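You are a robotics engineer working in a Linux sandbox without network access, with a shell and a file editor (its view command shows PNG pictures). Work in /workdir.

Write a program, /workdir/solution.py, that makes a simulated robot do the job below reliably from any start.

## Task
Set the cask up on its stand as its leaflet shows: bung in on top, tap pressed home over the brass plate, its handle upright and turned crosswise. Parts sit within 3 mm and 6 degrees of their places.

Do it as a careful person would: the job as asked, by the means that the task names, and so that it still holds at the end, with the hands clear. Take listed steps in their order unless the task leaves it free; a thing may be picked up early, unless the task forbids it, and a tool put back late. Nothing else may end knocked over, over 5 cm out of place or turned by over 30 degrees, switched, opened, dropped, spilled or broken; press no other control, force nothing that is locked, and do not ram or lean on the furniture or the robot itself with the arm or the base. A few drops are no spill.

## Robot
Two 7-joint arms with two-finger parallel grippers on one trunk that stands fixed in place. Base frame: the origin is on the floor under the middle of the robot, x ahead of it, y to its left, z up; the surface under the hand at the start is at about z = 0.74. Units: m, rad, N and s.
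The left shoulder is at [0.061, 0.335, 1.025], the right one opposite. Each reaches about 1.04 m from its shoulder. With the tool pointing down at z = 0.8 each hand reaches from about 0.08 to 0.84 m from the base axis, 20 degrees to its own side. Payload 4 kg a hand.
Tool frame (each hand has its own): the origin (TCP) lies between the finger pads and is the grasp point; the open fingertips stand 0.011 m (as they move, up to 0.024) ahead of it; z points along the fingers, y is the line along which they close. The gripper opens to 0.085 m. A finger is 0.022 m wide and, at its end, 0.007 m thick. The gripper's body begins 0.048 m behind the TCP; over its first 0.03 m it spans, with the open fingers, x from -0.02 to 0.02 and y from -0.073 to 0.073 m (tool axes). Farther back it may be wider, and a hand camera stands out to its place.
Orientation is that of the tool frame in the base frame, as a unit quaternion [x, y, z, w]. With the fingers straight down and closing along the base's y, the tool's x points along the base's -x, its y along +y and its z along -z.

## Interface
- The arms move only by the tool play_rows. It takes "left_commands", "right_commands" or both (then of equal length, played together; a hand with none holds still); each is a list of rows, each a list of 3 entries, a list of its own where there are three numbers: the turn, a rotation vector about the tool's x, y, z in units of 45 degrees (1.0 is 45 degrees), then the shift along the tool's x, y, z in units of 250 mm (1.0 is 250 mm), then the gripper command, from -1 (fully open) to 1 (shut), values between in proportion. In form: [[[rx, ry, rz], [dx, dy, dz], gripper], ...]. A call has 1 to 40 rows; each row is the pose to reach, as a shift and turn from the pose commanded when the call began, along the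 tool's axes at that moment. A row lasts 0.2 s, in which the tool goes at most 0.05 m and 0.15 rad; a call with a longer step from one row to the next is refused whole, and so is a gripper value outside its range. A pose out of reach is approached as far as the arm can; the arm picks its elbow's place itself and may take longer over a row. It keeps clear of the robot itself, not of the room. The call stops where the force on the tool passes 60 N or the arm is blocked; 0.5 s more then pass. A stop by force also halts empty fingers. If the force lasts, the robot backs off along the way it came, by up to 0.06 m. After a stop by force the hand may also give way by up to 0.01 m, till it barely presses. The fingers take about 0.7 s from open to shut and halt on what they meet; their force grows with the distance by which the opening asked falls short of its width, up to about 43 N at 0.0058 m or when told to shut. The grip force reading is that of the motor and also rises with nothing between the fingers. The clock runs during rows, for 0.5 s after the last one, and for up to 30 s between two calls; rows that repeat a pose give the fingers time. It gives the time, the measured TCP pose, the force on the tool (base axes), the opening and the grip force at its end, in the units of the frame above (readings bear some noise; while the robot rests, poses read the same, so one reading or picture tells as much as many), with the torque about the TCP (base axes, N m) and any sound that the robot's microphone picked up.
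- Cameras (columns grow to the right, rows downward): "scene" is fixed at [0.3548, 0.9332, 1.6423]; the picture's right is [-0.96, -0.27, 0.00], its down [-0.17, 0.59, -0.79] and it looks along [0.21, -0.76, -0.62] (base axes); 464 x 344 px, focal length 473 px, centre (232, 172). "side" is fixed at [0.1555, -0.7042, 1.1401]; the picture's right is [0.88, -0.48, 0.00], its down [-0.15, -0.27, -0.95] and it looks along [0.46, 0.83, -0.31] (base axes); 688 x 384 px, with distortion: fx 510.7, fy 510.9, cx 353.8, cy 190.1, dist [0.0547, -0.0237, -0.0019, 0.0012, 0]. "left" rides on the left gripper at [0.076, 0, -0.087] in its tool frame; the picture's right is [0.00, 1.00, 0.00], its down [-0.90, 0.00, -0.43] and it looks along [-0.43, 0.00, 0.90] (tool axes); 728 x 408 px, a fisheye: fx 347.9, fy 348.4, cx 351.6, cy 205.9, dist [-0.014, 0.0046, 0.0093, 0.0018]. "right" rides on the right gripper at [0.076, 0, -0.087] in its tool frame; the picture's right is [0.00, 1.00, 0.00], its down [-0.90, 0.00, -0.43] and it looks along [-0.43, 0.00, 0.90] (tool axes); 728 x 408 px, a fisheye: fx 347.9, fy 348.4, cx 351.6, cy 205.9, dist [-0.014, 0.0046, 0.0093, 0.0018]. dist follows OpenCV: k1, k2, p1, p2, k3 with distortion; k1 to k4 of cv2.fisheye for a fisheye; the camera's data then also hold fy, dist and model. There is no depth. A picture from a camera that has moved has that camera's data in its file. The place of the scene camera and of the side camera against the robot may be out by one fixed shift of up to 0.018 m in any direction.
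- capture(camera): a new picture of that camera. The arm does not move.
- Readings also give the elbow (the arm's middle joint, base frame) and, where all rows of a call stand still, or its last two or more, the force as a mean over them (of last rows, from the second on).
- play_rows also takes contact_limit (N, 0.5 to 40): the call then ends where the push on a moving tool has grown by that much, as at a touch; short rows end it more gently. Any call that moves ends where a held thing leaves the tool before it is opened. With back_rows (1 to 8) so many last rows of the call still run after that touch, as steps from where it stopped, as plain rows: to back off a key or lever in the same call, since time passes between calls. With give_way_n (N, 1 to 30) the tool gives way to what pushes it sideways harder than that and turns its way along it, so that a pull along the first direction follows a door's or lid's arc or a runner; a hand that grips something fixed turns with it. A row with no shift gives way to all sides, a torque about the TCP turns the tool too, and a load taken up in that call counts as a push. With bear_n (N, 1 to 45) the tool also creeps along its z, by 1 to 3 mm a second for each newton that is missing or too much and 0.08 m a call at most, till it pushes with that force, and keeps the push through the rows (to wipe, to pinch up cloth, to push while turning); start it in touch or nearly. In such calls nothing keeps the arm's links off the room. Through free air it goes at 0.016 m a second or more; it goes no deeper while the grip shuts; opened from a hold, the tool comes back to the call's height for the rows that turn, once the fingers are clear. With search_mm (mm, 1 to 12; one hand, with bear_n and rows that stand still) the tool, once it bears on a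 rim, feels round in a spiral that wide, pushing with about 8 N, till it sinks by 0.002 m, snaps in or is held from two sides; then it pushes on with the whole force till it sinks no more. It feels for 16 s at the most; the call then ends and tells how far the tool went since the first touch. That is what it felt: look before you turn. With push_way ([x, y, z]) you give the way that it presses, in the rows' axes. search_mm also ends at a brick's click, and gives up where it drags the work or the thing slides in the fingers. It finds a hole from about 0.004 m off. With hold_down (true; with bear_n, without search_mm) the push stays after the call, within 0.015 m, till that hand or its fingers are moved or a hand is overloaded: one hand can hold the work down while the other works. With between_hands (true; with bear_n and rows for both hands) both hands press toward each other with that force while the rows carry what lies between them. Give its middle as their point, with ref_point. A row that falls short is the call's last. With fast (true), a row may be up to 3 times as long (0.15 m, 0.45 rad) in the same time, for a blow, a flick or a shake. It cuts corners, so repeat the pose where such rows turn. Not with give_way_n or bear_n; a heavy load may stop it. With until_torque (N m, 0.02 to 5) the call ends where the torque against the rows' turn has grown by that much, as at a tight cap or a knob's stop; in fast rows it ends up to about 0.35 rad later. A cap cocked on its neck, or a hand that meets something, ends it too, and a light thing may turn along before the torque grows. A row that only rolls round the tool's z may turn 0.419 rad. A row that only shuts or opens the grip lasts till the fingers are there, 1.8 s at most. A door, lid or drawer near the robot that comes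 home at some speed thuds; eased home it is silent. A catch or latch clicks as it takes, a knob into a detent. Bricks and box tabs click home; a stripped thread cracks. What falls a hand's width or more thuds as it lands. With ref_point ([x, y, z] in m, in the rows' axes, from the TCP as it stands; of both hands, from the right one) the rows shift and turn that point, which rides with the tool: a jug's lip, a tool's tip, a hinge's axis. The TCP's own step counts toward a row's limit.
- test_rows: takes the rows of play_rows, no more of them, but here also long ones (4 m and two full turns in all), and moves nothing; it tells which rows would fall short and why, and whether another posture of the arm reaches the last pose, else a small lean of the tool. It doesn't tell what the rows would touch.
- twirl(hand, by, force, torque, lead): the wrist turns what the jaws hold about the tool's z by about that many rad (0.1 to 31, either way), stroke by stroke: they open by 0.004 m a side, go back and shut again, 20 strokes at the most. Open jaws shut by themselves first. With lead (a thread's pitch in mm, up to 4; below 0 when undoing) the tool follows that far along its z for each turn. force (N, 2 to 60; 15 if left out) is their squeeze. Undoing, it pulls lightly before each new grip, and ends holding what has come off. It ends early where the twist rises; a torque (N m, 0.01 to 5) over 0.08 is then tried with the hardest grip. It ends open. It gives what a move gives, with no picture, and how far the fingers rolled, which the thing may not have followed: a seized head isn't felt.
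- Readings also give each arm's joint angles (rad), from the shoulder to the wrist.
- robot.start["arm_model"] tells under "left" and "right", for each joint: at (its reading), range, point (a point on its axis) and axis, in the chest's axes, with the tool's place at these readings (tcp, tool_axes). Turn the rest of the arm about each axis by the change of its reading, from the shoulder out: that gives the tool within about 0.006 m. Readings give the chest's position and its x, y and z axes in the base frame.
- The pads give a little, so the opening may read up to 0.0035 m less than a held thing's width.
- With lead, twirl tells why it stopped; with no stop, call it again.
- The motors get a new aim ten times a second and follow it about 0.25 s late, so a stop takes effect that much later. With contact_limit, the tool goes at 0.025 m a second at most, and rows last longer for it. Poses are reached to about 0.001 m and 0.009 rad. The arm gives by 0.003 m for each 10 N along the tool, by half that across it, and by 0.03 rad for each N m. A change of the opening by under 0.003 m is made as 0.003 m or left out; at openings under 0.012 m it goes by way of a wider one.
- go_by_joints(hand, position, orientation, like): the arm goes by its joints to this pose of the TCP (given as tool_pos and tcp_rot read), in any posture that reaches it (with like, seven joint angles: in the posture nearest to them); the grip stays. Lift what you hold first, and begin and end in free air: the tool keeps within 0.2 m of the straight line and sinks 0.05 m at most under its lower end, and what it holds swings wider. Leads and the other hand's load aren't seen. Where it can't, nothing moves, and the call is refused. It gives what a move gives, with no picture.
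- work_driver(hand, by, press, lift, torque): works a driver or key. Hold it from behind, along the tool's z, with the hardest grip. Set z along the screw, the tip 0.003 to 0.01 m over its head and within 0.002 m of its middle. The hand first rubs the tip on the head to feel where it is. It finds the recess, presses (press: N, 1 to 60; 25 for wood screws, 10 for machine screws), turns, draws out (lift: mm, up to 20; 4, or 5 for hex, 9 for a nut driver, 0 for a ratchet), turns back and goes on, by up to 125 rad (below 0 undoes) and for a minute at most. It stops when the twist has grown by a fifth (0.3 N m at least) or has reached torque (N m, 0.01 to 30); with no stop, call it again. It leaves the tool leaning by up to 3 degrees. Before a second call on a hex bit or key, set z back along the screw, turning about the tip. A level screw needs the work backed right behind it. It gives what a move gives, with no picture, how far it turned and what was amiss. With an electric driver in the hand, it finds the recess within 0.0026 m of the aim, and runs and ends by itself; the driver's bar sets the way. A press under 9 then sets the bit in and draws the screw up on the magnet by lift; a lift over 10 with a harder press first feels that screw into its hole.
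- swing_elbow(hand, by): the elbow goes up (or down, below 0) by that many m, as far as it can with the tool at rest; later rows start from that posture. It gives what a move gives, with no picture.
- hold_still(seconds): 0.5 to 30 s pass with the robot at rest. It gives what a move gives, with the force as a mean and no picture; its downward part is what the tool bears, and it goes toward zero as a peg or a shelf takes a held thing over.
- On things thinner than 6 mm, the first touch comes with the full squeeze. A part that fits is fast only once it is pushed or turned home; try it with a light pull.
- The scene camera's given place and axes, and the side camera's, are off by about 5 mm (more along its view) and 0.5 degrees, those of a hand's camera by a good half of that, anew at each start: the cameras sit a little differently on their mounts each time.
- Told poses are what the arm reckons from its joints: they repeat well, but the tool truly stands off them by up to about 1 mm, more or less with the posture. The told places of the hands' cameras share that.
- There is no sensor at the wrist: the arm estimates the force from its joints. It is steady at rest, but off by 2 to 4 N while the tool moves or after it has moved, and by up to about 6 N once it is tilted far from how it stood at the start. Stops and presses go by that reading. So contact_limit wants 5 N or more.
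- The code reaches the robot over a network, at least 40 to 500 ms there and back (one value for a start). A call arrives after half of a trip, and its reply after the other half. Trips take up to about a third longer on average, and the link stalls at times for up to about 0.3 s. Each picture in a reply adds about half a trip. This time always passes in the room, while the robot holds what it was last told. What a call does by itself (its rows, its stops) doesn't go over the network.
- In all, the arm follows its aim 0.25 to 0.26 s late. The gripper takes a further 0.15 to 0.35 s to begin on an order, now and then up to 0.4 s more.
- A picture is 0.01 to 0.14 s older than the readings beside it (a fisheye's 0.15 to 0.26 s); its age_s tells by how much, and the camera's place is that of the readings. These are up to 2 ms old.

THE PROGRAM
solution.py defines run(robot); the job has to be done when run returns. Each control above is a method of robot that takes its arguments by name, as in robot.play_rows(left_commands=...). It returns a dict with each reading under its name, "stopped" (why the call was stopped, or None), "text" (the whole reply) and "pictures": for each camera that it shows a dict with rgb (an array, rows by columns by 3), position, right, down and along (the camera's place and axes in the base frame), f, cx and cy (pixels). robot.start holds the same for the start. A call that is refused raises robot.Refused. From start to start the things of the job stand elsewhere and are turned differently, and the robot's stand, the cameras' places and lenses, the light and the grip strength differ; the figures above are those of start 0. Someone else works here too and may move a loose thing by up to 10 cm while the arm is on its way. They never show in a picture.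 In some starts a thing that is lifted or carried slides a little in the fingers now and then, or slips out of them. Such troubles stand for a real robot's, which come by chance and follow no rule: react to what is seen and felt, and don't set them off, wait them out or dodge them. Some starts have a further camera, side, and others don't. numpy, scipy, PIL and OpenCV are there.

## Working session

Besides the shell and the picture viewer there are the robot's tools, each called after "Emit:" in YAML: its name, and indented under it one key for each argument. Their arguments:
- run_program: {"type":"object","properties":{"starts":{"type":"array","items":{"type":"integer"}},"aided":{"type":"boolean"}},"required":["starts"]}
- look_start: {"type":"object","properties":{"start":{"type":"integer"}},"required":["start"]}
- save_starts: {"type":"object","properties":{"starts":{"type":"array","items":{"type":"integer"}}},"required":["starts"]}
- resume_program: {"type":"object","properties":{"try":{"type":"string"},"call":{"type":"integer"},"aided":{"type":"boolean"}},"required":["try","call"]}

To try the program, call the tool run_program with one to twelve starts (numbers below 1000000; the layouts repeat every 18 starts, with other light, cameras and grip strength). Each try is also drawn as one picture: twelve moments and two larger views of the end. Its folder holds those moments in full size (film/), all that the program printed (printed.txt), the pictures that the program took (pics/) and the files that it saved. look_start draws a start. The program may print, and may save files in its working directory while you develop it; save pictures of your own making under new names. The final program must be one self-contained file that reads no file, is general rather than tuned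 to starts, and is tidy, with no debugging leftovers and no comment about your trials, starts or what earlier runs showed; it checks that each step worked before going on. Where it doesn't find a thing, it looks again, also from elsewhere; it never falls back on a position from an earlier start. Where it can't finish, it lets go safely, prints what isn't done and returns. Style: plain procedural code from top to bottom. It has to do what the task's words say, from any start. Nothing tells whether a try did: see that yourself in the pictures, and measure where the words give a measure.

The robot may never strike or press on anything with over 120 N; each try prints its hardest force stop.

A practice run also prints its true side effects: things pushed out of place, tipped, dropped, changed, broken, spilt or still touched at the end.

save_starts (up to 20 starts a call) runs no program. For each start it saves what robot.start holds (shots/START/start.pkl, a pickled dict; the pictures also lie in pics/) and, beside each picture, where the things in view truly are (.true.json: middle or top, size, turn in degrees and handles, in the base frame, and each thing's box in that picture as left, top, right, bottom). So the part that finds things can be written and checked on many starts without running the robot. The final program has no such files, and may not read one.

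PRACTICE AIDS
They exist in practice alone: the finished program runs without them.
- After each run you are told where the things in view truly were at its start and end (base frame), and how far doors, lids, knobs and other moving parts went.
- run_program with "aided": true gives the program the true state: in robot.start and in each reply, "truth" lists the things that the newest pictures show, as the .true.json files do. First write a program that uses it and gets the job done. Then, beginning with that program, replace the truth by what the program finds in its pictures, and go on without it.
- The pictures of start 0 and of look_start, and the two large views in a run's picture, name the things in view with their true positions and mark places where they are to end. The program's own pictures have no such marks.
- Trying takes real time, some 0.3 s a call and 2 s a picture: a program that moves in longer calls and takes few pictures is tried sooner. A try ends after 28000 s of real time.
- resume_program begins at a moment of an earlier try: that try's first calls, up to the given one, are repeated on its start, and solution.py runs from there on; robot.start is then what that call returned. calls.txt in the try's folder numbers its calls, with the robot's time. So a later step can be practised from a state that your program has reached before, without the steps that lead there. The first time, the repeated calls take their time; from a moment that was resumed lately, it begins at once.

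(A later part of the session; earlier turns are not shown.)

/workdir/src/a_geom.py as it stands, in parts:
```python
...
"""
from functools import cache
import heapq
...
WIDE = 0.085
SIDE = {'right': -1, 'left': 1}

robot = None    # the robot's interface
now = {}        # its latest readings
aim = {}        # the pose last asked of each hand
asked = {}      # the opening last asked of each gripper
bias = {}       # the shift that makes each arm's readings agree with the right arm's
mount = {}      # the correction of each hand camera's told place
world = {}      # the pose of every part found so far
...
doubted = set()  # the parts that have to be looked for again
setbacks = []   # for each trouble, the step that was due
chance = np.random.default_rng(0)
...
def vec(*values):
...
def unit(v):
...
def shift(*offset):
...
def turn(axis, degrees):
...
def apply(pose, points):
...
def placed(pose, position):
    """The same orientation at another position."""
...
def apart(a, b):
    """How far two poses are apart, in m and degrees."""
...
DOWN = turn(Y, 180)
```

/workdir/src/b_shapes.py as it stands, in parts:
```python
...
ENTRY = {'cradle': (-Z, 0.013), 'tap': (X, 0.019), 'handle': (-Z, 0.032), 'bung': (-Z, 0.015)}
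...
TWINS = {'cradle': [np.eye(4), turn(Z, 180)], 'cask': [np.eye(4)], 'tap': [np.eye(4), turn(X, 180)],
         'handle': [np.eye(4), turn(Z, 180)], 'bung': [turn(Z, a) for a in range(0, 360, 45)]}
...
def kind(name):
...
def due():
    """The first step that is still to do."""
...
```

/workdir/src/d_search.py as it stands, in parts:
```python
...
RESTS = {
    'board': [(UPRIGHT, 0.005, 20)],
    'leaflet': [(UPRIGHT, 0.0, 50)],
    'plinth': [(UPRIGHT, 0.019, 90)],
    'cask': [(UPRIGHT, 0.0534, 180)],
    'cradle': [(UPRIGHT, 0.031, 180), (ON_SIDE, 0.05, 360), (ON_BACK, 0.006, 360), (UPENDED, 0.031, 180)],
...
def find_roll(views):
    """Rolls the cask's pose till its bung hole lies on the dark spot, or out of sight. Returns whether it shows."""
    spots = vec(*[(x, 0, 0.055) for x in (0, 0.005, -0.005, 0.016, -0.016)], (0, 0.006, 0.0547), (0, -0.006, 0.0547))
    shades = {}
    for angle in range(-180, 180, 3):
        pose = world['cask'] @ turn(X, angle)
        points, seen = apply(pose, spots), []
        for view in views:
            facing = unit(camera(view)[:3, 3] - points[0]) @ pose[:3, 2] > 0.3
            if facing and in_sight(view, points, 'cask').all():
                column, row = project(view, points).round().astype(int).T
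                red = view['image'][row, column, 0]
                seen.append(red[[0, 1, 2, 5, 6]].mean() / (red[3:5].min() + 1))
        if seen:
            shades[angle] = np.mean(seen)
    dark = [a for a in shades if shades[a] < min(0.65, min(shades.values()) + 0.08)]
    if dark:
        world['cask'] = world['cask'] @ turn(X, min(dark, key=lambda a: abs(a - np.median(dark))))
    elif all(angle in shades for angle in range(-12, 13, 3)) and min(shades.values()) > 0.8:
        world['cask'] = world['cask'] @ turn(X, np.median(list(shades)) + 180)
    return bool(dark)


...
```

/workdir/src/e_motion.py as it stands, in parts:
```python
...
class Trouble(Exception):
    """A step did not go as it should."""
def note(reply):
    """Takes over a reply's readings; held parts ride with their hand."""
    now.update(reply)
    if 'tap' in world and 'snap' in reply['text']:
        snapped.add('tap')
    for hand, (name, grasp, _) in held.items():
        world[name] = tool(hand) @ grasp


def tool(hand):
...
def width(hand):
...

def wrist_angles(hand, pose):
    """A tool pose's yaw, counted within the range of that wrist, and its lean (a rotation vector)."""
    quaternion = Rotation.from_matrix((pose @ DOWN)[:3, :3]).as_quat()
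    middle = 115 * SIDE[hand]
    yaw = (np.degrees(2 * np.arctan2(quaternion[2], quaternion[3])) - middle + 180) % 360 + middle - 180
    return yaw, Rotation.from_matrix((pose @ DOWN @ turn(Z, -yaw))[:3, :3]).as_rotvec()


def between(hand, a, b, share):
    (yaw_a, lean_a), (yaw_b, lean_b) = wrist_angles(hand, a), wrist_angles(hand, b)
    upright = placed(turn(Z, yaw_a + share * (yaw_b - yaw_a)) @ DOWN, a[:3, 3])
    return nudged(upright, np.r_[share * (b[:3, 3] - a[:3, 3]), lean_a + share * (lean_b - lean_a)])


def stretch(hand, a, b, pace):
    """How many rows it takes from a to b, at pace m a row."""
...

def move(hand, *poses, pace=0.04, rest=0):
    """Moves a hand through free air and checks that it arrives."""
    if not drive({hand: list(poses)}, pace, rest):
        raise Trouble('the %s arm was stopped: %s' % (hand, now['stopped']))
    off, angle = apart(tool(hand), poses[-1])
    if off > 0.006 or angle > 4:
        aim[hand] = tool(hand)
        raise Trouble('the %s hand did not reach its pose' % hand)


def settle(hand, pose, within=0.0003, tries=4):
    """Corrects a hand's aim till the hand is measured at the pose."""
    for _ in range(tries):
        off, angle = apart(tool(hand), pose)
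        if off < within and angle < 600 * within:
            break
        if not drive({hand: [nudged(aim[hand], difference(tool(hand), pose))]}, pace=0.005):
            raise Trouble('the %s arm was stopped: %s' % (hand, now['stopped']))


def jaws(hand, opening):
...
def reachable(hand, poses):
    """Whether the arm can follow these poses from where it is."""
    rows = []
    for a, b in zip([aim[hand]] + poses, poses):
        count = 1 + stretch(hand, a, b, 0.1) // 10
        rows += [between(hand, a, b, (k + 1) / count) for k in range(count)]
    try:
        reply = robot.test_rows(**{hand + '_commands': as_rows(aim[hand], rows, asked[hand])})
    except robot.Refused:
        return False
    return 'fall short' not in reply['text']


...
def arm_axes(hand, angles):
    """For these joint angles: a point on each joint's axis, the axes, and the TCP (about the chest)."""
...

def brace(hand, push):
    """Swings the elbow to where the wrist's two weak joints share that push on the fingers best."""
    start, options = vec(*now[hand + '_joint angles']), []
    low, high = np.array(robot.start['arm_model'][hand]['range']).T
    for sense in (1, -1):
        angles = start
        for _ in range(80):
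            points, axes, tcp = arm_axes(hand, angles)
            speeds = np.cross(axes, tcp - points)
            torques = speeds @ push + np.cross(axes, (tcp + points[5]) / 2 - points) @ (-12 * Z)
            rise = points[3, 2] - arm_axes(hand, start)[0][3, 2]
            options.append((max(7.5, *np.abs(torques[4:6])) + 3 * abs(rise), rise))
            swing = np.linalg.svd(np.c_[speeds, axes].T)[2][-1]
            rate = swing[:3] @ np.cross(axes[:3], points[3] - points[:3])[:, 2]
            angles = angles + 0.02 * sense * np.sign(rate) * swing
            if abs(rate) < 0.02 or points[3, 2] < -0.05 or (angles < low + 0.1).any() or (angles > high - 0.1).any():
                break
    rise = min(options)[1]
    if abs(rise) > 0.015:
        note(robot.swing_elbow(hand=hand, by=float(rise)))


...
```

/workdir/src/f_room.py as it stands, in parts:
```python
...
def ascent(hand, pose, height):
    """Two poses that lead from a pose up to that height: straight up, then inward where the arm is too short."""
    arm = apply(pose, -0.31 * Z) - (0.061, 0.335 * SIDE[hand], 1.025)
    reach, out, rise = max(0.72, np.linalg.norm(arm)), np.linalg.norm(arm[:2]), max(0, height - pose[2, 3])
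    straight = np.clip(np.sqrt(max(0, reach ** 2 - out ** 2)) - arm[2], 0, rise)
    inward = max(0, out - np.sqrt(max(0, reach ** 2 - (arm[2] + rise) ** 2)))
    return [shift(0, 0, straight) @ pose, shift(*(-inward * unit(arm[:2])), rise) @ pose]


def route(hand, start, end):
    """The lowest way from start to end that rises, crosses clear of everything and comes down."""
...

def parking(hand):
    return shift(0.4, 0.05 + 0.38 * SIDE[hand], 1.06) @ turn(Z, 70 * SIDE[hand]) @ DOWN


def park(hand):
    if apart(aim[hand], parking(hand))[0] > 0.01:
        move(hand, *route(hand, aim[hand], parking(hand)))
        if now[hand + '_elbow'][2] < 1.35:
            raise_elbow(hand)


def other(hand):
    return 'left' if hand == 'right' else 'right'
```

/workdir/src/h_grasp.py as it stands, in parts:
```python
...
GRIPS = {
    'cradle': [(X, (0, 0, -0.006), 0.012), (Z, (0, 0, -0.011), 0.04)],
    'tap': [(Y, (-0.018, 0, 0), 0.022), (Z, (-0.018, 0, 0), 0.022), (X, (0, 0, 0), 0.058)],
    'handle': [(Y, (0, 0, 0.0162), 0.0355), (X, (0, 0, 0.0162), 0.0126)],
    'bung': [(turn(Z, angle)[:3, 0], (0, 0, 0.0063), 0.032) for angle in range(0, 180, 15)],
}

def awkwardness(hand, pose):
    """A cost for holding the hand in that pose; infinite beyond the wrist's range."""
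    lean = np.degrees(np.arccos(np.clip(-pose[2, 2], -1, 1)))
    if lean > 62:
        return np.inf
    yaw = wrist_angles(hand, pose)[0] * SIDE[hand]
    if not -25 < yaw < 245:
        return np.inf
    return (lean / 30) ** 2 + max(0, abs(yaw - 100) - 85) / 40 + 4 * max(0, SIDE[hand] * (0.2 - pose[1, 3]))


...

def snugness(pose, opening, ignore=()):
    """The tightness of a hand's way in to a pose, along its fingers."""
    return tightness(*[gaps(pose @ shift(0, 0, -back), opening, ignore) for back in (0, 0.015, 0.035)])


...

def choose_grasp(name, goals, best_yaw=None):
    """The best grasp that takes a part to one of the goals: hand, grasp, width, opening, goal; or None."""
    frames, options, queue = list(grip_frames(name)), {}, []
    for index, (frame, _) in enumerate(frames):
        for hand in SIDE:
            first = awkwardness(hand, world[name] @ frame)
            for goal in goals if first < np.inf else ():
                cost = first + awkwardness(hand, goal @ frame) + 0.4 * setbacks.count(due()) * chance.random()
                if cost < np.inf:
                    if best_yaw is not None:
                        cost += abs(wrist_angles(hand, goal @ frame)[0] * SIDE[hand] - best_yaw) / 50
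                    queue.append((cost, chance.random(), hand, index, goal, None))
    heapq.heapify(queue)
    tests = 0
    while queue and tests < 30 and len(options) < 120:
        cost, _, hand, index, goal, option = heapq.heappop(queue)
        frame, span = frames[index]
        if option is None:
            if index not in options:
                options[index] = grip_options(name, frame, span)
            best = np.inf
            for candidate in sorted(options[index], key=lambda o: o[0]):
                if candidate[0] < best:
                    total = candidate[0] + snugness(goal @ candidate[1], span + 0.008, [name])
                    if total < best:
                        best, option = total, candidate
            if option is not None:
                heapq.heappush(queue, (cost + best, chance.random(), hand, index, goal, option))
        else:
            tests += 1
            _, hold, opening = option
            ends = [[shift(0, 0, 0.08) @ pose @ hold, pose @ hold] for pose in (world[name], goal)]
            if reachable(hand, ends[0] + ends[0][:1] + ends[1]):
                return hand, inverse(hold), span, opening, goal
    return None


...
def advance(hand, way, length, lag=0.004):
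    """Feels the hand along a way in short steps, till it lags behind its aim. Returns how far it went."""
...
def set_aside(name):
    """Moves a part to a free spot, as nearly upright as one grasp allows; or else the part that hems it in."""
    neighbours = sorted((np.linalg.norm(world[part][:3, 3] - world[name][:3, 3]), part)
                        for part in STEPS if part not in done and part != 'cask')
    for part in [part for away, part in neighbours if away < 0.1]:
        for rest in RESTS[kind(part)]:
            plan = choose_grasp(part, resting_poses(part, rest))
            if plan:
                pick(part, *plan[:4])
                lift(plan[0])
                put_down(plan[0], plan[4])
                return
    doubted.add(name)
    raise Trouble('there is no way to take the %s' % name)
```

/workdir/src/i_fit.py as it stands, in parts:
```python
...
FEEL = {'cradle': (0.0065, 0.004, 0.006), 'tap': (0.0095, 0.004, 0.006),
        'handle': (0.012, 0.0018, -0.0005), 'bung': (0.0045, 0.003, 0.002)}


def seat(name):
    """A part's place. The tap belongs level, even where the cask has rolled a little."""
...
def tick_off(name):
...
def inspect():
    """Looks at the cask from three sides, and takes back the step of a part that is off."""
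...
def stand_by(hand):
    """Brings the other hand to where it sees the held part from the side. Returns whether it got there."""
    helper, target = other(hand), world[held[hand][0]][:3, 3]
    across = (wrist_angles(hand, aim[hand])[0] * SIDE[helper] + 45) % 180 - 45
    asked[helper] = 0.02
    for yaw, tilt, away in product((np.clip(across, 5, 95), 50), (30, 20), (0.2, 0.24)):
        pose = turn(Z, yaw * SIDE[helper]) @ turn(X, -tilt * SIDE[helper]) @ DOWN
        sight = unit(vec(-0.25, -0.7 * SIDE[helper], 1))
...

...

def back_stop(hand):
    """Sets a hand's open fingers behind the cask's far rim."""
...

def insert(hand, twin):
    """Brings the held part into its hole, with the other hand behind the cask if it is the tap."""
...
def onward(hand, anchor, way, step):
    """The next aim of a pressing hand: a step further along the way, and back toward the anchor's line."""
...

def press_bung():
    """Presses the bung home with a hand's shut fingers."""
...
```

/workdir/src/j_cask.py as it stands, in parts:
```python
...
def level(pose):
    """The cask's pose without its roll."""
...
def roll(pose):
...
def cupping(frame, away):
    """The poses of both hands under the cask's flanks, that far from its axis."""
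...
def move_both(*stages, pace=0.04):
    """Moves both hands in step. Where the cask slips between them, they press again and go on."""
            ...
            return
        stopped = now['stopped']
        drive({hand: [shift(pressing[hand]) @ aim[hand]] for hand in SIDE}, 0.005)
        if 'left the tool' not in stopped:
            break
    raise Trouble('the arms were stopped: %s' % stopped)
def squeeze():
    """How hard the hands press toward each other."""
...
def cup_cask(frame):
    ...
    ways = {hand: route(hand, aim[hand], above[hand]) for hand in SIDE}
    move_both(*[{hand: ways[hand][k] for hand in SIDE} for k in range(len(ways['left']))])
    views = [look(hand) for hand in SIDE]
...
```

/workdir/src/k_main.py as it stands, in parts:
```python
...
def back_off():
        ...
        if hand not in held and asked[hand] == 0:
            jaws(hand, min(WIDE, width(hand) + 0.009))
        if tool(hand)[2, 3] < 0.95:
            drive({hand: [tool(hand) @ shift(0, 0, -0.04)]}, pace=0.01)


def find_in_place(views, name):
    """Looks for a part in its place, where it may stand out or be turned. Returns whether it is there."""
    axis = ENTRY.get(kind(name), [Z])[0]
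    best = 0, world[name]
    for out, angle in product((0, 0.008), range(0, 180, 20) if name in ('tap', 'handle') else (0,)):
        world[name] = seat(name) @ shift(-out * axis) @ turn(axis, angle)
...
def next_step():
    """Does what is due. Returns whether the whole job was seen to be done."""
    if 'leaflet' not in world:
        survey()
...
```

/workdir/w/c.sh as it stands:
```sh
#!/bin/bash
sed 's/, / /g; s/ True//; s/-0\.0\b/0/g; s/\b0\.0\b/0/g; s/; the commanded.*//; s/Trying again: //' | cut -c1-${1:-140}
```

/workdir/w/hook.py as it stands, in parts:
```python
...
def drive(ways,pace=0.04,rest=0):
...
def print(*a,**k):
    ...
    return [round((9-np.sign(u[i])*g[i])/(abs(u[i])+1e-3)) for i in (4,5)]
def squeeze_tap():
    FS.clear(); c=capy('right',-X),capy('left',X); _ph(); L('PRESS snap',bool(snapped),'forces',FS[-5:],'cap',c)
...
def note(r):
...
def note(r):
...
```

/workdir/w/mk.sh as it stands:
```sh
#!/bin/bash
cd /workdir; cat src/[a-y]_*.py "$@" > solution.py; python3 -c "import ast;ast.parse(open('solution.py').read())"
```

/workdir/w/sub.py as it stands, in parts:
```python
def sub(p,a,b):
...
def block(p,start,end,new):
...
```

```bash
cd /workdir; sed -n '183,200p' runs/029_start13/log.txt | w/c.sh 190; sed -n '120,145p' runs/029_start11/log.txt | grep -v "reach.*True" | w/c.sh 220
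```

```text
460   reach right
468   elbow left [0.1389 0.604 1.3341] -> [0.0939 0.3962 1.439] q [-1.0 0.188 -0.85 1.674 0.148 1.347 2.047]
468   reach right
469   reach left
480   advance left gone 5.0 of 5.0 lag [-0.1 -0.3 -0.5] F [1.6 0.6 -0.8] moved [-5.0 -0.3 0.9]
489   advance right gone 8.2 of 12.0 lag [3.8 0.1 0.6] F [-7.6 -0.6 1.5] moved [8.2 0.3 -0.3]
491     two r p [475.8 47.1 852.0] lag [5.5 0.1 1.0] F [-9.5 -2.5 1.9] l p [680.8 61.3 858.6] lag [-4.8 -1.8 0] F [11.8 0.7 -1.3]
492     two r p [475.7 46.8 851.9] lag [0.1 0.3 0.1] F [-0.7 0.7 1.9] l p [681.5 61.5 858.3] lag [-0.7 -0.2 0.3] F [2.4 0.2 -0.5]
492 PRESS snap forces [(-10 12) (-1 2)] cap ([67 57] [42 39])
499   elbow left [0.4729 0.404 1.058] -> [0.4372 0.3558 1.21] q [-0.052 1.124 -0.485 0.656 -0.188 1.44 3.028]
503   elbow right [0.377 -0.4519 1.273] -> [0.302 -0.3439 1.3682] q [-0.031 0.623 -0.599 1.812 -0.41 0.567 3.042]
503   reach right
511   reach right
516   reach right
520   refit plinth v[56 57 58] 0.97 d [-0.7 0.9 0] [0 0 0.1] err [0.7 0.7 0.3] tilt 0
520   refit cask v[56 57 58] False 0.21 d [0 0 0] [0 0 0] err [-21.9 -1.1 1.4] tilt 93
520 PRINT the cask is not where it was
522   reach right
293 PRINT the right hand did not reach its pose
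295   reach right right hand would fall short: row 1 2 3 (row 1: joint 7 at its end (1 is at the shoulder); short by 0.185 m and 0.419 rad; another posture of the arm reaches the last pose)
295   reach right right hand would fall short: row 1 2 3 (row 1: joint 7 at its end (1 is at the shoulder); short by 0.181 m and 0.384 rad; another posture of the arm reaches the last pose)
295   reach right right hand would fall short: row 1 2 (row 1: joint 7 at its end (1 is at the shoulder); short by 0.194 m and 0.506 rad; another posture of the arm reaches the last pose)
311   advance left gone 4.3 of 5.0 lag [-0.6 -0.5 0] F [-0.8 -0.5 -0.2] moved [-4.3 0.4 0.3]
318   advance right gone 4.6 of 12.0 lag [2.8 0.4 0.2] F [-4.5 0.9 2.2] moved [4.6 0 0.3]
319     two r p [321.6 -3.8 851.6] lag [3.8 0.5 -0.1] F [-6.2 1.3 2.3] l p [528.4 11.8 856.3] lag [-3.4 -0.8 -0.1] F [4.0 -1.0 -1.2]
321     two r p [321.2 -3.7 851.1] lag [5.2 0.5 0.2] F [-7.9 -0.9 3.4] l p [527.6 12.1 857.0] lag [-5.6 -1.3 -0.8] F [7.1 -1.1 -2.4]
322     two r p [320.5 -4.1 851.5] lag [6.9 0.8 0] F [-10.3 0.1 3.6] l p [527.0 12.2 857.2] lag [-8.0 -1.7 -1.5] F [10.5 -0.9 1.3]
323     two r p [319.6 -3.8 851.2] lag [8.9 0.8 0.1] F [-13.2 -1.7 5.0] l p [525.9 12.9 857.7] lag [-9.8 -2.8 -2.6] F [13.8 0.4 1.0]
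324     two r p [319.8 -3.5 851.5] lag [10.4 0.6 -0.1] F [-15.8 -1.8 6.0] l p [526.2 12.2 857.1] lag [-12.3 -3.0 -3.0] F [16.4 0.1 1.2]
326     two r p [319.3 -3.8 851.7] lag [12.5 0.8 -0.5] F [-17.0 -1.2 4.6] l p [525.3 12.5 857.2] lag [-13.9 -3.7 -3.7] F [18.7 0.1 1.3]
327     two r p [319.1 -3.8 851.1] lag [14.7 0.8 -0.1] F [-20.0 -1.2 6.2] l p [525.1 12.4 857.6] lag [-15.7 -4.2 -4.7] F [21.4 -0.9 3.2]
328     two r p [319.5 -3.4 851.5] lag [16.4 0.5 -0.4] F [-22.6 -2.1 7.2] l p [525.4 12.1 856.7] lag [-17.9 -4.4 -4.7] F [23.4 -0.2 3.5]
329     two r p [319.3 -3.6 851.3] lag [18.5 0.5 -0.3] F [-24.9 -1.8 7.9] l p [525.1 12.3 856.9] lag [-19.7 -5.0 -5.2] F [25.8 -1.3 2.8]
330     two r p [319.1 -3.7 851.2] lag [20.8 0.5 -0.2] F [-27.5 -1.7 6.1] l p [524.8 12.7 856.9] lag [-21.3 -5.9 -5.6] F [29.3 -0.5 1.2]
332     two r p [318.9 -4.1 850.8] lag [23.2 0.9 0.2] F [-29.2 -1.5 8.3] l p [525.0 12.4 856.8] lag [-23.3 -6.3 -5.9] F [30.7 -1.2 2.4]
333     two r p [318.3 -4.4 850.4] lag [26.0 1.5 1.0] F [-29.4 -1.9 8.3] l p [524.2 12.6 857.0] lag [-24.3 -7.0 -6.5] F [33.6 0.2 2.1]
335     two r p [318.3 -4.2 850.4] lag [28.6 1.8 1.6] F [-29.0 -1.1 9.4] l p [524.2 12.4 856.8] lag [-25.7 -7.5 -6.8] F [33.4 1.2 2.7]
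336     two r p [318.1 -4.4 850.4] lag [31.4 2.3 2.2] F [-29.3 -1.0 9.9] l p [524.0 12.4 856.6] lag [-26.9 -8.1 -6.9] F [34.6 1.0 3.7]
337     two r p [317.5 -4.5 850.4] lag [34.8 2.9 2.9] F [-31.3 0.3 12.0] l p [523.7 12.4 856.4] lag [-27.8 -8.6 -6.9] F [36.3 3.0 4.0]
337     !! 280 ['stopped in row 4 (right hand): the arm was blocked
339     two r p [316.8 -4.8 849.6] lag [0 0 0] F [-1.4 2.1 1.8] l p [524.1 12.3 856.6] lag [0 0 0] F [2.1 -0.6 0.6]
```

```bash
cd /workdir; awk '$2>478 && $2<504' runs/029_start13/calls.txt | tr '\n' ';'; cat > w/e12.py <<'EOF'
def run(r):
    global robot
    robot=r; note(r.start)
    for hand in SIDE:
        bias[hand], mount[hand], asked[hand] = np.zeros(3), np.eye(4), WIDE
        aim[hand] = tool(hand)
    asked.update(left=0.076,right=0)
    def rep(tag,pic=False):
        c=r.capture(camera='left'); T=[t['centre'] for t in c['truth'] if 'oak' in t['name']]
        print(tag,now['left_tool_pos'],now['left_wrist_force'],now['left_width'],now['left_gripper_force'],T,now['stopped'])
    rep('start')
    for k in range(4):
        drive({'left':[shift(0.003,0,0)@aim['left']]},pace=0.003); rep('x')
    for k in range(4):
        drive({'left':[aim['left']@shift(0,0,-0.015)]}); rep('z')
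EOF
w/mk.sh w/e12.py
```

```text
374 478.1 s play_rows;375 479.1 s play_rows;376 480.1 s play_rows;377 481.5 s play_rows;378 482.4 s play_rows;379 483.2 s play_rows;380 484.0 s play_rows;381 484.8 s play_rows;382 485.8 s play_rows;383 487.4 s play_rows;384 489.4 s play_rows;385 490.6 s play_rows;386 491.6 s play_rows;387 492.8 s play_rows;388 494.0 s play_rows;389 495.1 s play_rows;390 499.2 s swing_elbow;391 500.2 s play_rows;392 503.3 s swing_elbow;393 503.4 s test_rows;
```

Emit:
resume_program:
  try: "029_start13"
  call: 387
  aided: true

```text
start 13: the program ran to its end; ended at 502 s after 17 calls; force stops 0; side effects: none; picture: runs/032_start13/film.png
truly, at the start (base frame, m): cask cradle middle [0.589, -0.15, 0.781], turned -90.0 degrees; cask cradle middle [0.664, -0.15, 0.781], turned -90.0 degrees; small oak cask middle [0.559, 0.27, 0.803], turned -90.0 degrees; tap handle middle [0.629, -0.234, 0.775], turned -56.0 degrees; wooden bung middle [0.664, -0.056, 0.765], turned 64.0 degrees; wooden cask tap middle [0.47, -0.11, 0.761], turned -90.0 degrees; cask plinth middle [0.559, 0.05, 0.759], turned -90.0 degrees; cask work board middle [0.559, 0.05, 0.756], turned -90.0 degrees
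truly, at the end (base frame, m): cask cradle middle [0.547, 0.052, 0.786], turned -90.0 degrees; cask cradle middle [0.628, 0.053, 0.786], turned -90.0 degrees; small oak cask middle [0.611, 0.052, 0.847], turned -88.0 degrees; tap handle middle [0.629, -0.234, 0.775], turned -56.0 degrees; wooden bung middle [0.664, -0.056, 0.765], turned 64.0 degrees; wooden cask tap middle [0.533, 0.049, 0.844], turned -87.0 degrees; cask plinth middle [0.558, 0.052, 0.759], turned -90.0 degrees; cask work board middle [0.559, 0.05, 0.756], turned -90.0 degrees; cask leaflet middle [0.894, -0.018, 0.873], turned -99.0 degrees
start [0.6793, 0.0611, 0.8581] [1.0, 0.7, -1.2] 0.0764 0.1 [[0.593, 0.053, 0.848]] None
x [0.6821, 0.0612, 0.8581] [-1.0, -0.5, -0.6] 0.0764 0.0 [[0.596, 0.053, 0.848]] None
x [0.6855, 0.0614, 0.8588] [-0.7, 0.0, -0.7] 0.0764 0.1 [[0.599, 0.053, 0.848]] None
x [0.6885, 0.0617, 0.859] [-0.4, 0.7, -0.3] 0.0764 0.0 [[0.602, 0.053, 0.848]] None
x [0.6915, 0.0617, 0.8585] [-1.2, 0.6, -0.5] 0.0767 0.0 [[0.605, 0.053, 0.847]] None
z [0.6936, 0.0704, 0.8704] [0.4, 0.7, -3.1] 0.0767 0.0 [[0.609, 0.056, 0.851]] None
z [0.6945, 0.0781, 0.8837] [1.0, -1.1, -1.1] 0.0764 0.0 [[0.611, 0.052, 0.847]] None
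z [0.697, 0.0875, 0.8949] [0.5, -1.5, -0.5] 0.0764 0.0 [[0.611, 0.052, 0.847]] None
z [0.6988, 0.0956, 0.9076] [1.1, 0.7, -0.8] 0.0764 0.0 [[0.611, 0.052, 0.847]] None
```

```bash
cd /workdir; sed -i "s/    rep('start')/    rep('start'); jaws('left',0.085); rep('open')/; s/range(4):\$/range(2):/; s/shift(0.003,0,0)/shift(0.006,0,0)/" w/e12.py; w/mk.sh w/e12.py; python3 - <<'EOF'
import glob,cv2
f=sorted(glob.glob('/workdir/runs/032_start13/pics/*left*.png')); print(f[-9:])
cv2.imwrite('/workdir/w/m1.png',cv2.imread(f[-6]))
EOF
```

```text
['/workdir/runs/032_start13/pics/430_left.png', '/workdir/runs/032_start13/pics/432_left.png', '/workdir/runs/032_start13/pics/434_left.png', '/workdir/runs/032_start13/pics/436_left.png', '/workdir/runs/032_start13/pics/438_left.png', '/workdir/runs/032_start13/pics/440_left.png', '/workdir/runs/032_start13/pics/442_left.png', '/workdir/runs/032_start13/pics/444_left.png', '/workdir/runs/032_start13/pics/447_left.png']
```

View /workdir/w/m1.png

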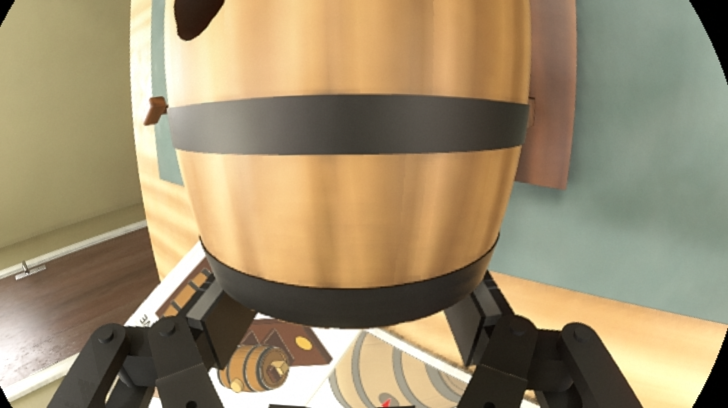

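Emit:
resume_program:
  try: "029_start13"
  call: 387
  aided: true

```text
start 13: the program ran to its end; ended at 504 s after 11 calls; force stops 0; side effects: none; picture: runs/033_start13/film.png
truly, at the start (base frame, m): cask cradle middle [0.589, -0.15, 0.781], turned -90.0 degrees; cask cradle middle [0.664, -0.15, 0.781], turned -90.0 degrees; small oak cask middle [0.559, 0.27, 0.803], turned -90.0 degrees; tap handle middle [0.629, -0.234, 0.775], turned -56.0 degrees; wooden bung middle [0.664, -0.056, 0.765], turned 64.0 degrees; wooden cask tap middle [0.47, -0.11, 0.761], turned -90.0 degrees; cask plinth middle [0.559, 0.05, 0.759], turned -90.0 degrees; cask work board middle [0.559, 0.05, 0.756], turned -90.0 degrees
truly, at the end (base frame, m): cask cradle middle [0.548, 0.052, 0.786], turned -90.0 degrees; cask cradle middle [0.628, 0.052, 0.786], turned -90.0 degrees; small oak cask middle [0.607, 0.052, 0.847], turned -89.0 degrees; tap handle middle [0.629, -0.234, 0.775], turned -56.0 degrees; wooden bung middle [0.664, -0.056, 0.765], turned 64.0 degrees; wooden cask tap middle [0.529, 0.051, 0.845], turned -89.0 degrees; cask plinth middle [0.558, 0.052, 0.759], turned -90.0 degrees; cask work board middle [0.559, 0.05, 0.756], turned -90.0 degrees; cask leaflet middle [0.894, -0.018, 0.873], turned -99.0 degrees
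start [0.6793, 0.0611, 0.8581] [1.0, 0.7, -1.2] 0.0764 0.1 [[0.593, 0.053, 0.848]] None
open [0.6793, 0.061, 0.8584] [0.7, 0.5, -0.9] 0.0857 0.0 [[0.594, 0.054, 0.849]] None
x [0.6848, 0.061, 0.8582] [-1.5, -0.5, -1.7] 0.0857 0.3 [[0.599, 0.054, 0.849]] None
x [0.6909, 0.0607, 0.8579] [-1.2, 1.0, -0.3] 0.0857 0.1 [[0.605, 0.054, 0.848]] None
z [0.6929, 0.07, 0.8708] [0.4, 0.9, -0.3] 0.0857 0.4 [[0.607, 0.052, 0.847]] None
z [0.6945, 0.0786, 0.8831] [0.3, 0.3, -0.7] 0.0851 0.0 [[0.607, 0.052, 0.847]] None
```

```bash
cd /workdir; sed -i "s/jaws('left',0.085)/jaws('left',0.06)/" w/e12.py; w/mk.sh w/e12.py; cat w/e12.py | tail -8
```

```text
    def rep(tag,pic=False):
        c=r.capture(camera='left'); T=[t['centre'] for t in c['truth'] if 'oak' in t['name']]
        print(tag,now['left_tool_pos'],now['left_wrist_force'],now['left_width'],now['left_gripper_force'],T,now['stopped'])
    rep('start'); jaws('left',0.06); rep('open')
    for k in range(2):
        drive({'left':[shift(0.006,0,0)@aim['left']]},pace=0.003); rep('x')
    for k in range(2):
        drive({'left':[aim['left']@shift(0,0,-0.015)]}); rep('z')
```

Emit:
resume_program:
  try: "029_start13"
  call: 387
  aided: true

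```text
start 13: the program ran to its end; ended at 499 s after 11 calls; force stops 0; side effects: none; picture: runs/034_start13/film.png
truly, at the start (base frame, m): cask cradle middle [0.589, -0.15, 0.781], turned -90.0 degrees; cask cradle middle [0.664, -0.15, 0.781], turned -90.0 degrees; small oak cask middle [0.559, 0.27, 0.803], turned -90.0 degrees; tap handle middle [0.629, -0.234, 0.775], turned -56.0 degrees; wooden bung middle [0.664, -0.056, 0.765], turned 64.0 degrees; wooden cask tap middle [0.47, -0.11, 0.761], turned -90.0 degrees; cask plinth middle [0.559, 0.05, 0.759], turned -90.0 degrees; cask work board middle [0.559, 0.05, 0.756], turned -90.0 degrees
truly, at the end (base frame, m): cask cradle middle [0.548, 0.052, 0.786], turned -90.0 degrees; cask cradle middle [0.628, 0.052, 0.786], turned -90.0 degrees; small oak cask middle [0.593, 0.052, 0.848], turned -90.0 degrees; tap handle middle [0.629, -0.234, 0.775], turned -56.0 degrees; wooden bung middle [0.664, -0.056, 0.765], turned 64.0 degrees; wooden cask tap middle [0.515, 0.052, 0.848], turned -90.0 degrees; cask plinth middle [0.558, 0.052, 0.759], turned -90.0 degrees; cask work board middle [0.559, 0.05, 0.756], turned -90.0 degrees; cask leaflet middle [0.894, -0.018, 0.873], turned -99.0 degrees
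start [0.6793, 0.0611, 0.8581] [1.0, 0.7, -1.2] 0.0764 0.1 [[0.593, 0.053, 0.848]] None
open [0.6796, 0.0611, 0.859] [0.8, 0.3, -1.4] 0.0608 0.0 [[0.593, 0.052, 0.848]] None
x [0.6853, 0.061, 0.8588] [-0.5, 0.4, -0.4] 0.0608 0.1 [[0.593, 0.052, 0.848]] None
x [0.6908, 0.0609, 0.8587] [-0.7, -0.6, 0.4] 0.0608 0.0 [[0.593, 0.052, 0.848]] None
z [0.6927, 0.0698, 0.8707] [1.0, 1.4, -0.8] 0.0608 0.2 [[0.593, 0.052, 0.848]] None
z [0.695, 0.0782, 0.8835] [-0.5, 0.1, -1.2] 0.0608 0.0 [[0.593, 0.052, 0.848]] None
```

```bash
cd /workdir; cp -r src src_029; cat > /tmp/ed1.py <<'EOF'
exec(open('/workdir/w/sub.py').read())
# ---- motion
sub('src/e_motion.py',"""    now.update(reply)
""","""    now.update(reply)
    if 'out of reach' in reply['text']:
        now['stopped'] = now['stopped'] or 'a pose is out of reach'
""")
block('src/e_motion.py','def wrist_angles','def between','''def shoulder(hand):
    return vec(0.06, 0.335 * SIDE[hand], 1.025)


def wrist_yaw(hand, poses):
    """The yaw of tool poses, counted within the range of that wrist."""
    yaw = np.degrees(np.arctan2(-poses[..., 1, 0] - poses[..., 0, 1], poses[..., 1, 1] - poses[..., 0, 0]))
    return (yaw - 115 * SIDE[hand] + 180) % 360 + 115 * SIDE[hand] - 180


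def wrist_angles(hand, pose):
    """A tool pose's yaw, and its lean as a rotation vector."""
    yaw = wrist_yaw(hand, pose)
    return yaw, Rotation.from_matrix((pose @ DOWN @ turn(Z, -yaw))[:3, :3]).as_rotvec()


''')
block('src/e_motion.py','def move(','def settle','''def lost_touch():
    """Whether the last stop came from a hand that holds no part and only lost touch with something."""
    return any('(%s hand): the held thing' % hand in now['stopped'] for hand in SIDE if hand not in held)


def move(hand, *poses, pace=0.04):
    """Moves a hand through free air and checks that it arrives."""
    if not (drive({hand: list(poses)}, pace) or lost_touch() and drive({hand: list(poses)}, pace)):
        raise Trouble('the %s arm was stopped: %s' % (hand, now['stopped']))
    off, angle = apart(tool(hand), poses[-1])
    if off > 0.006 or angle > 4:
        raise Trouble('the %s hand did not reach its pose' % hand)


''')
sub('src/e_motion.py',"""    rows = []
    for a, b in zip([aim[hand]] + poses, poses):
        count = 1 + stretch(hand, a, b, 0.1) // 10
        rows += [between(hand, a, b, (k + 1) / count) for k in range(count)]
""","""    legs = [(a, b, stretch(hand, a, b, 0.04)) for a, b in zip([aim[hand]] + poses, poses)]
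    share, rows = min(1, (39 - len(legs)) / (1 + sum(count for _, _, count in legs))), []
    for a, b, count in legs:
        rows += [between(hand, a, b, part) for part in np.linspace(0, 1, 2 + int(share * count))[1:]]
""")
block('src/e_motion.py','def brace(',None,'''def swings(hand, push):
    """For the heights to which the elbow can swing: the load of that push on the wrist's weak joints, and the rise."""
    low, high = np.array(robot.start['arm_model'][hand]['range']).T
    start = vec(*now[hand + '_joint angles'])
    height = arm_axes(hand, start)[0][3, 2]
    for sense in (1, -1):
        angles = start
        for _ in range(120):
            points, axes, tcp = arm_axes(hand, angles)
            margin = min(*(angles - low), *(high - angles))
            if margin < -0.03 or points[3, 2] < -0.05:
                break
            speeds = np.cross(axes, tcp - points)
            torques = speeds @ push + np.cross(axes, (tcp + points[5]) / 2 - points) @ (-12 * Z)
            yield max(7.5, *np.abs(torques[4:6])) + 10 * max(0, 0.2 - margin), points[3, 2] - height
            swing = np.linalg.svd(np.c_[speeds, axes].T)[2][-1]
            rate = swing[:3] @ np.cross(axes[:3], points[3] - points[:3])[:, 2]
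            angles = angles + 0.02 * sense * np.sign(rate) * swing


def brace(hand, push):
    """Swings the elbow to where the wrist's two weak joints share that push on the fingers best."""
    for _ in range(2):
        _, rise = min(swings(hand, push), key=lambda swing: swing[0] + abs(swing[1]))
        if abs(rise) > 0.004:
            note(robot.swing_elbow(hand=hand, by=float(rise)))
''')
# ---- room
sub('src/f_room.py',"- (0.061, 0.335 * SIDE[hand], 1.025)","- shoulder(hand)")
block('src/f_room.py','def parking','def other','''def park(hand):
    """Takes a hand out of the way, and its arm into the posture from which it has the most freedom."""
    pose = shift(0.45, 0.05 + 0.38 * SIDE[hand], 1.06) @ turn(Z, 70 * SIDE[hand]) @ DOWN
    for _ in range(6):
        if apart(aim[hand], pose)[0] < 0.01 or drive({hand: route(hand, aim[hand], pose)}):
            break
        if 'out of reach' not in now['stopped'] and not lost_touch():
            raise Trouble('the %s arm was stopped: %s' % (hand, now['stopped']))
        if tool(hand)[2, 3] > 0.98:
            break
        drive({hand: [placed(between(hand, aim[hand], pose, 0.15), aim[hand][:3, 3])]})
    astray = apart(aim[hand], pose)[0] > 0.01 or np.abs(now[hand + '_joint angles'] - POSTURE).max() > 0.45
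    if astray and tool(hand)[2, 3] > 0.98:
        with suppress(robot.Refused):
            note(robot.go_by_joints(hand=hand, position=(pose[:3, 3] - bias[hand]).tolist(), like=POSTURE.tolist(),
                                    orientation=Rotation.from_matrix(pose[:3, :3]).as_quat().tolist()))
            aim[hand] = tool(hand) if now['stopped'] else pose
    if apart(tool(hand), pose)[0] > 0.02:
        raise Trouble('the %s hand cannot get out of the way' % hand)


''')
sub('src/a_geom.py',"from functools import cache","from contextlib import suppress\nfrom functools import cache")
sub('src/a_geom.py',"SIDE = {'right': -1, 'left': 1}\n","SIDE = {'right': -1, 'left': 1}\nPOSTURE = np.array([-0.53, 0.25, -0.52, 1.55, 0.12, 1.36, 1.92])    # the joint angles of an arm that waits\n")
# ---- search
sub('src/d_search.py',"""    if dark:
        world['cask'] = world['cask'] @ turn(X, min(dark, key=lambda a: abs(a - np.median(dark))))
    elif all(angle in shades for angle in range(-12, 13, 3)) and min(shades.values()) > 0.8:
        world['cask'] = world['cask'] @ turn(X, np.median(list(shades)) + 180)
    return bool(dark)""","""    change = min(dark, key=lambda a: abs(a - np.median(dark)), default=0)
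    if all(angle in shades for angle in range(-12, 13, 3)) and min(shades.values()) > 0.8:
        change = np.median(list(shades)) + 180
    if abs(change) <= (3 if 0 in shades else 24):
        return False
    world['cask'] = world['cask'] @ turn(X, change)
    return True""")
sub('src/d_search.py',"or out of sight. Returns whether it shows.","or out of sight. Returns whether it did.")
# ---- grasp
block('src/h_grasp.py','def awkwardness','def snugness','''def awkwardness(hand, poses):
    """A cost for holding the hand in each of these poses; infinite beyond the arm's range."""
    fingers = poses[..., :3, 2]
    arm = poses[..., :3, 3] - 0.31 * fingers - shoulder(hand)
    length = np.linalg.norm(arm, axis=-1)
    cosine = np.clip((length ** 2 + 0.314 ** 2 - 0.421 ** 2) / (2 * 0.314 * length), -1, 1)[..., None]
    forearm = cosine * unit(arm) + np.sqrt(1 - cosine ** 2) * unit(unit(arm) * unit(arm)[..., 2:] - Z)
    bend, lean = (np.degrees(np.arccos(np.clip((fingers * way).sum(-1), -1, 1))) for way in (forearm, -Z))
    yaw = wrist_yaw(hand, poses) * SIDE[hand]
    cost = ((lean / 30) ** 2 + np.maximum(0, np.abs(yaw - 100) - 85) / 40 + np.maximum(0, bend - 85) / 10
            + 4 * np.maximum(0, SIDE[hand] * (0.2 - poses[..., 1, 3])) + 40 * np.maximum(0, length - 0.68))
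    return np.where((lean < 62) & (yaw > -25) & (yaw < 245) & (bend < 112) & (length < 0.73), cost, np.inf)


@cache
def grip_frames(name):
    """The ways to point a hand at a part: tool axes at the point between the pads, and the width there."""
    frames, spans = [], []
    for axis, middle, span in GRIPS[kind(name)]:
        for closing in (axis, -axis):
            for angle in np.add.outer((0, 90, 180, 270), (0, 10, 20, 30, 45, 60, 70, 80)).ravel():
                fingers = apply(turn(closing, angle), X if axis[2] else Z)
                frames.append(shift(middle))
                frames[-1][:3, :3] = np.c_[np.cross(closing, fingers), closing, fingers]
                spans.append(span)
    return np.array(frames), spans


def remaining_effort(name, pose):
    """A cost for having to take a part from that pose to its place."""
    frames = grip_frames(name)[0]
    goals = np.array([seat(name) @ twin for twin in TWINS[kind(name)]])[:, None] @ frames
    flat = np.abs((pose @ frames)[:, 2, 1]) < 0.3
    return min(np.min((awkwardness(hand, pose @ frames) + awkwardness(hand, goals))[:, flat], initial=9) for hand in SIDE)


''')
block('src/h_grasp.py','def choose_grasp','    heapq.heapify','''def choose_grasp(name, goals, best_yaw=None):
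    """The best grasp that takes a part to one of the goals: hand, grasp, width, opening, goal; or None.

    With best_yaw the goals are its place; without, it is to be taken up again from there.
    """
    (frames, spans), options, queue = grip_frames(name), {}, []
    ends = np.array(goals)[:, None] @ frames
    later = vec(*[remaining_effort(name, goal) if best_yaw is None else 0 for goal in goals])[:, None]
    for hand in SIDE:
        costs = awkwardness(hand, world[name] @ frames) + awkwardness(hand, ends) + later
        costs += 0.4 * setbacks.count(due()) * chance.random(costs.shape)
        if best_yaw is not None:
            costs += np.abs(wrist_yaw(hand, ends) * SIDE[hand] - best_yaw) / 50
        queue += [(costs[k, index], chance.random(), hand, index, goals[k], None)
                  for k, index in np.argwhere(np.isfinite(costs))]
''')
sub('src/h_grasp.py',"frame, span = frames[index]","frame, span = frames[index], spans[index]")
sub('src/h_grasp.py',"""            ends = [[shift(0, 0, 0.08) @ pose @ hold, pose @ hold] for pose in (world[name], goal)]
            if reachable(hand, ends[0] + ends[0][:1] + ends[1]):""","""            way = [pose @ hold @ shift(0, 0, -back) for pose in (world[name], goal) for back in (0.06, 0, 0.06)]
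            if reachable(hand, way[:2] + [shift(0, 0, 0.06) @ way[1]] + way[3:]):""")
sub('src/h_grasp.py',"""        for rest in RESTS[kind(part)]:
            plan""","""        toppled = part == 'handle' and world[part][2, 2] < 0.9
        for rest in RESTS[kind(part)][toppled * 1:]:
            plan""")
for f in ('g_find','i_fit'):
    p='/workdir/src/%s.py'%f; s=open(p).read(); s=s.replace("wrist_angles(hand, aim[hand])[0]","wrist_yaw(hand, aim[hand])"); open(p,'w').write(s)
# ---- fit
block('src/i_fit.py','def back_stop','def insert','''def back_stop(hand, push=0):
    """Sets a hand's open fingers behind the cask's far rim, braced for that push."""
    frame = level(world['cask']) @ shift(0.075, 0, 0)
    way, asked[hand] = frame[:3, 0], RIM
    for tilt, lean in product((35, 45, 25, 55), (8, 4, 0)):
        pose = frame @ turn(X, -tilt * SIDE[hand]) @ turn(Y, lean) @ DOWN @ shift(-0.011, 0, -0.014)
        behind = shift(0.012 * way) @ pose
        above = route(hand, aim[hand], behind @ shift(0, 0, -0.07))
        if reachable(hand, above + [shift(0.003 * way) @ behind, pose]):
            move(hand, *above)
            move(hand, behind, pace=0.015)
            if push:
                brace(hand, push * way)
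            move(hand, shift(0.004 * way) @ pose, pace=0.008)
            advance(hand, -way, 0.005, 0.002)
            return
    raise Trouble('the %s hand cannot get behind the cask' % hand)


def withdraw(helper):
    """Takes the hand away from behind the cask, its fingers first drawn in off the rim."""
    jaws(helper, RIM - 0.016)
    move(helper, shift(0.012 * world['cask'][:3, 0]) @ tool(helper), pace=0.006)
    move(helper, aim[helper] @ shift(0, 0, -0.07))
    park(helper)


''')
sub('src/i_fit.py',"""'handle': (0.012, 0.0018, -0.0005), 'bung': (0.0045, 0.003, 0.002)}
""","""'handle': (0.012, 0.0018, -0.0005), 'bung': (0.0045, 0.003, 0.002)}
RIM = 0.076    # the opening at which both fingers meet the cask's rim
""")
block('src/i_fit.py','def squeeze_tap','def press_bung','''def close_in(anchors, step):
    """Moves both hands a step toward each other, and together toward the cask's place. Returns how far off it was."""
    way = level(world['cask'])[:3, 0]
    off = (apply(seat('cask'), -0.0168 * X) - (tool('left')[:3, 3] + tool('right')[:3, 3]) / 2) @ way
    drive({hand: [onward(hand, anchors[hand], way, np.clip(0.6 * off, -0.001, 0.001) - step * side)]
           for hand, side in SIDE.items()}, pace=0.001)
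    return abs(off)


def squeeze_tap():
    """Closes both hands in on the tap and the cask till the tap snaps or they can no more, and eases off."""
    way = level(world['cask'])[:3, 0]
    anchors = {hand: tool(hand) for hand in SIDE}
    for step in range(26):
        yielding = close_in(anchors, 0.002) > 0.004 and step > 8
        slipped = (tool('left')[:3, 3] - tool('right')[:3, 3]) @ way < 0.195
        if 'tap' in snapped or now['stopped'] or yielding or slipped or squeeze() > 48:
            break
    drive({hand: [shift(-0.002 * side * way) @ tool(hand)] for hand, side in SIDE.items()}, pace=0.003)
    for _ in range(0 if slipped else 8):
        if close_in(anchors, 0) < 0.001:
            break
    drive({hand: [tool(hand)] for hand in SIDE}, pace=0.003)


def reach_for_tap():
    """Brings the right hand's shut fingers before the tap's end. Returns the pose in which they would touch it."""
    frame = placed(level(world['cask']), apply(world['tap'], -0.029 * X))
    asked['right'] = 0
    for spin, tilt in product((180, 0), np.roll((45, 35, 55), -(setbacks.count('tap') // 2))):
        pose = frame @ turn(X, tilt) @ DOWN @ shift(0.011, 0, -0.008) @ turn(Z, spin)
        before = shift(-0.012 * frame[:3, 0]) @ pose
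        above = route('right', aim['right'], before @ shift(0, 0, -0.06))
        if reachable('right', above + [before, pose]):
            move('right', *above)
            move('right', before, pace=0.015)
            brace('right', -45 * frame[:3, 0])
            return pose
    raise Trouble('the right hand cannot get before the tap')


def press_tap():
    """Presses the tap home with the right hand's shut fingers while the left holds the cask against it."""
    way = level(world['cask'])[:3, 0]
    doubted.update(('cask', 'tap'))
    pose = reach_for_tap()
    back_stop('left', 45)
    settle('right', shift(-0.004 * way) @ pose, 0.0005)
    advance('right', way, 0.012, 0.003)
    squeeze_tap()
    move('right', shift(-0.012 * way) @ tool('right'), pace=0.006)
    withdraw('left')
    move('right', aim['right'] @ shift(0, 0, -0.07))
    park('right')
    world['cask'] = placed(world['cask'], seat('cask')[:3, 3])
    if 'tap' not in snapped:
        raise Trouble('the tap has not snapped home')
    doubted.difference_update(('cask', 'tap'))
    tick_off('tap')
    inspect()


''')
# ---- cask
sub('src/j_cask.py',"""        stopped = now['stopped']
        drive({hand: [shift(pressing[hand]) @ aim[hand]] for hand in SIDE}, 0.005)
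        if 'left the tool' not in stopped:
            break""","""        stopped, slipped = now['stopped'], lost_touch()
        drive({hand: [shift(pressing[hand]) @ aim[hand]] for hand in SIDE}, 0.005)
        if not slipped:
            break""")
sub('src/j_cask.py',"""    move_both(*[{hand: ways""","""    if not all(reachable(hand, ways[hand] + [cupping(frame, 0.06)[hand]]) for hand in SIDE):
        raise Trouble('the cask lies beyond the reach of a hand')
    move_both(*[{hand: ways""")
# ---- main
sub('src/k_main.py',"""            jaws(hand, min(WIDE, width(hand) + 0.009))
""","""            jaws(hand, min(WIDE, width(hand) + 0.009))
        elif asked[hand] == RIM:
            jaws(hand, RIM - 0.016)
""")
sub('src/k_main.py',"""    axis = ENTRY.get(kind(name), [Z])[0]
    best = 0, world[name]
    for out, angle in product((0, 0.008), range(0, 180, 20) if name in ('tap', 'handle') else (0,)):""","""    axis, outs = (X, np.arange(-0.04, 0.041, 0.008)) if name == 'cask' else (ENTRY[kind(name)][0], (0, 0.008))
    best = 0, world[name]
    for out, angle in product(outs, range(0, 180, 20) if name in ('tap', 'handle') else (0,)):""")
sub('src/k_main.py',"""    if 'leaflet' not in world:""","""    for hand in SIDE:
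        if hand not in held:
            park(hand)
    if 'leaflet' not in world:""")
EOF
python3 /tmp/ed1.py; grep -n "parking\|raise_elbow\|rest=" src/*.py w/hook.py | cut -c1-120
```

```text
src/e_motion.py:69:def drive(ways, pace=0.04, rest=0):
src/e_motion.py:114:    drive({hand: [aim[hand]]}, rest=4)
w/hook.py:56:def drive(ways,pace=0.04,rest=0):
w/hook.py:89:wrap('raise_elbow',lambda o,b,t,hand:'  elbow %s %s -> %s q %s'%(hand,b,now[hand+'_elbow'],now[hand+'_joint
```

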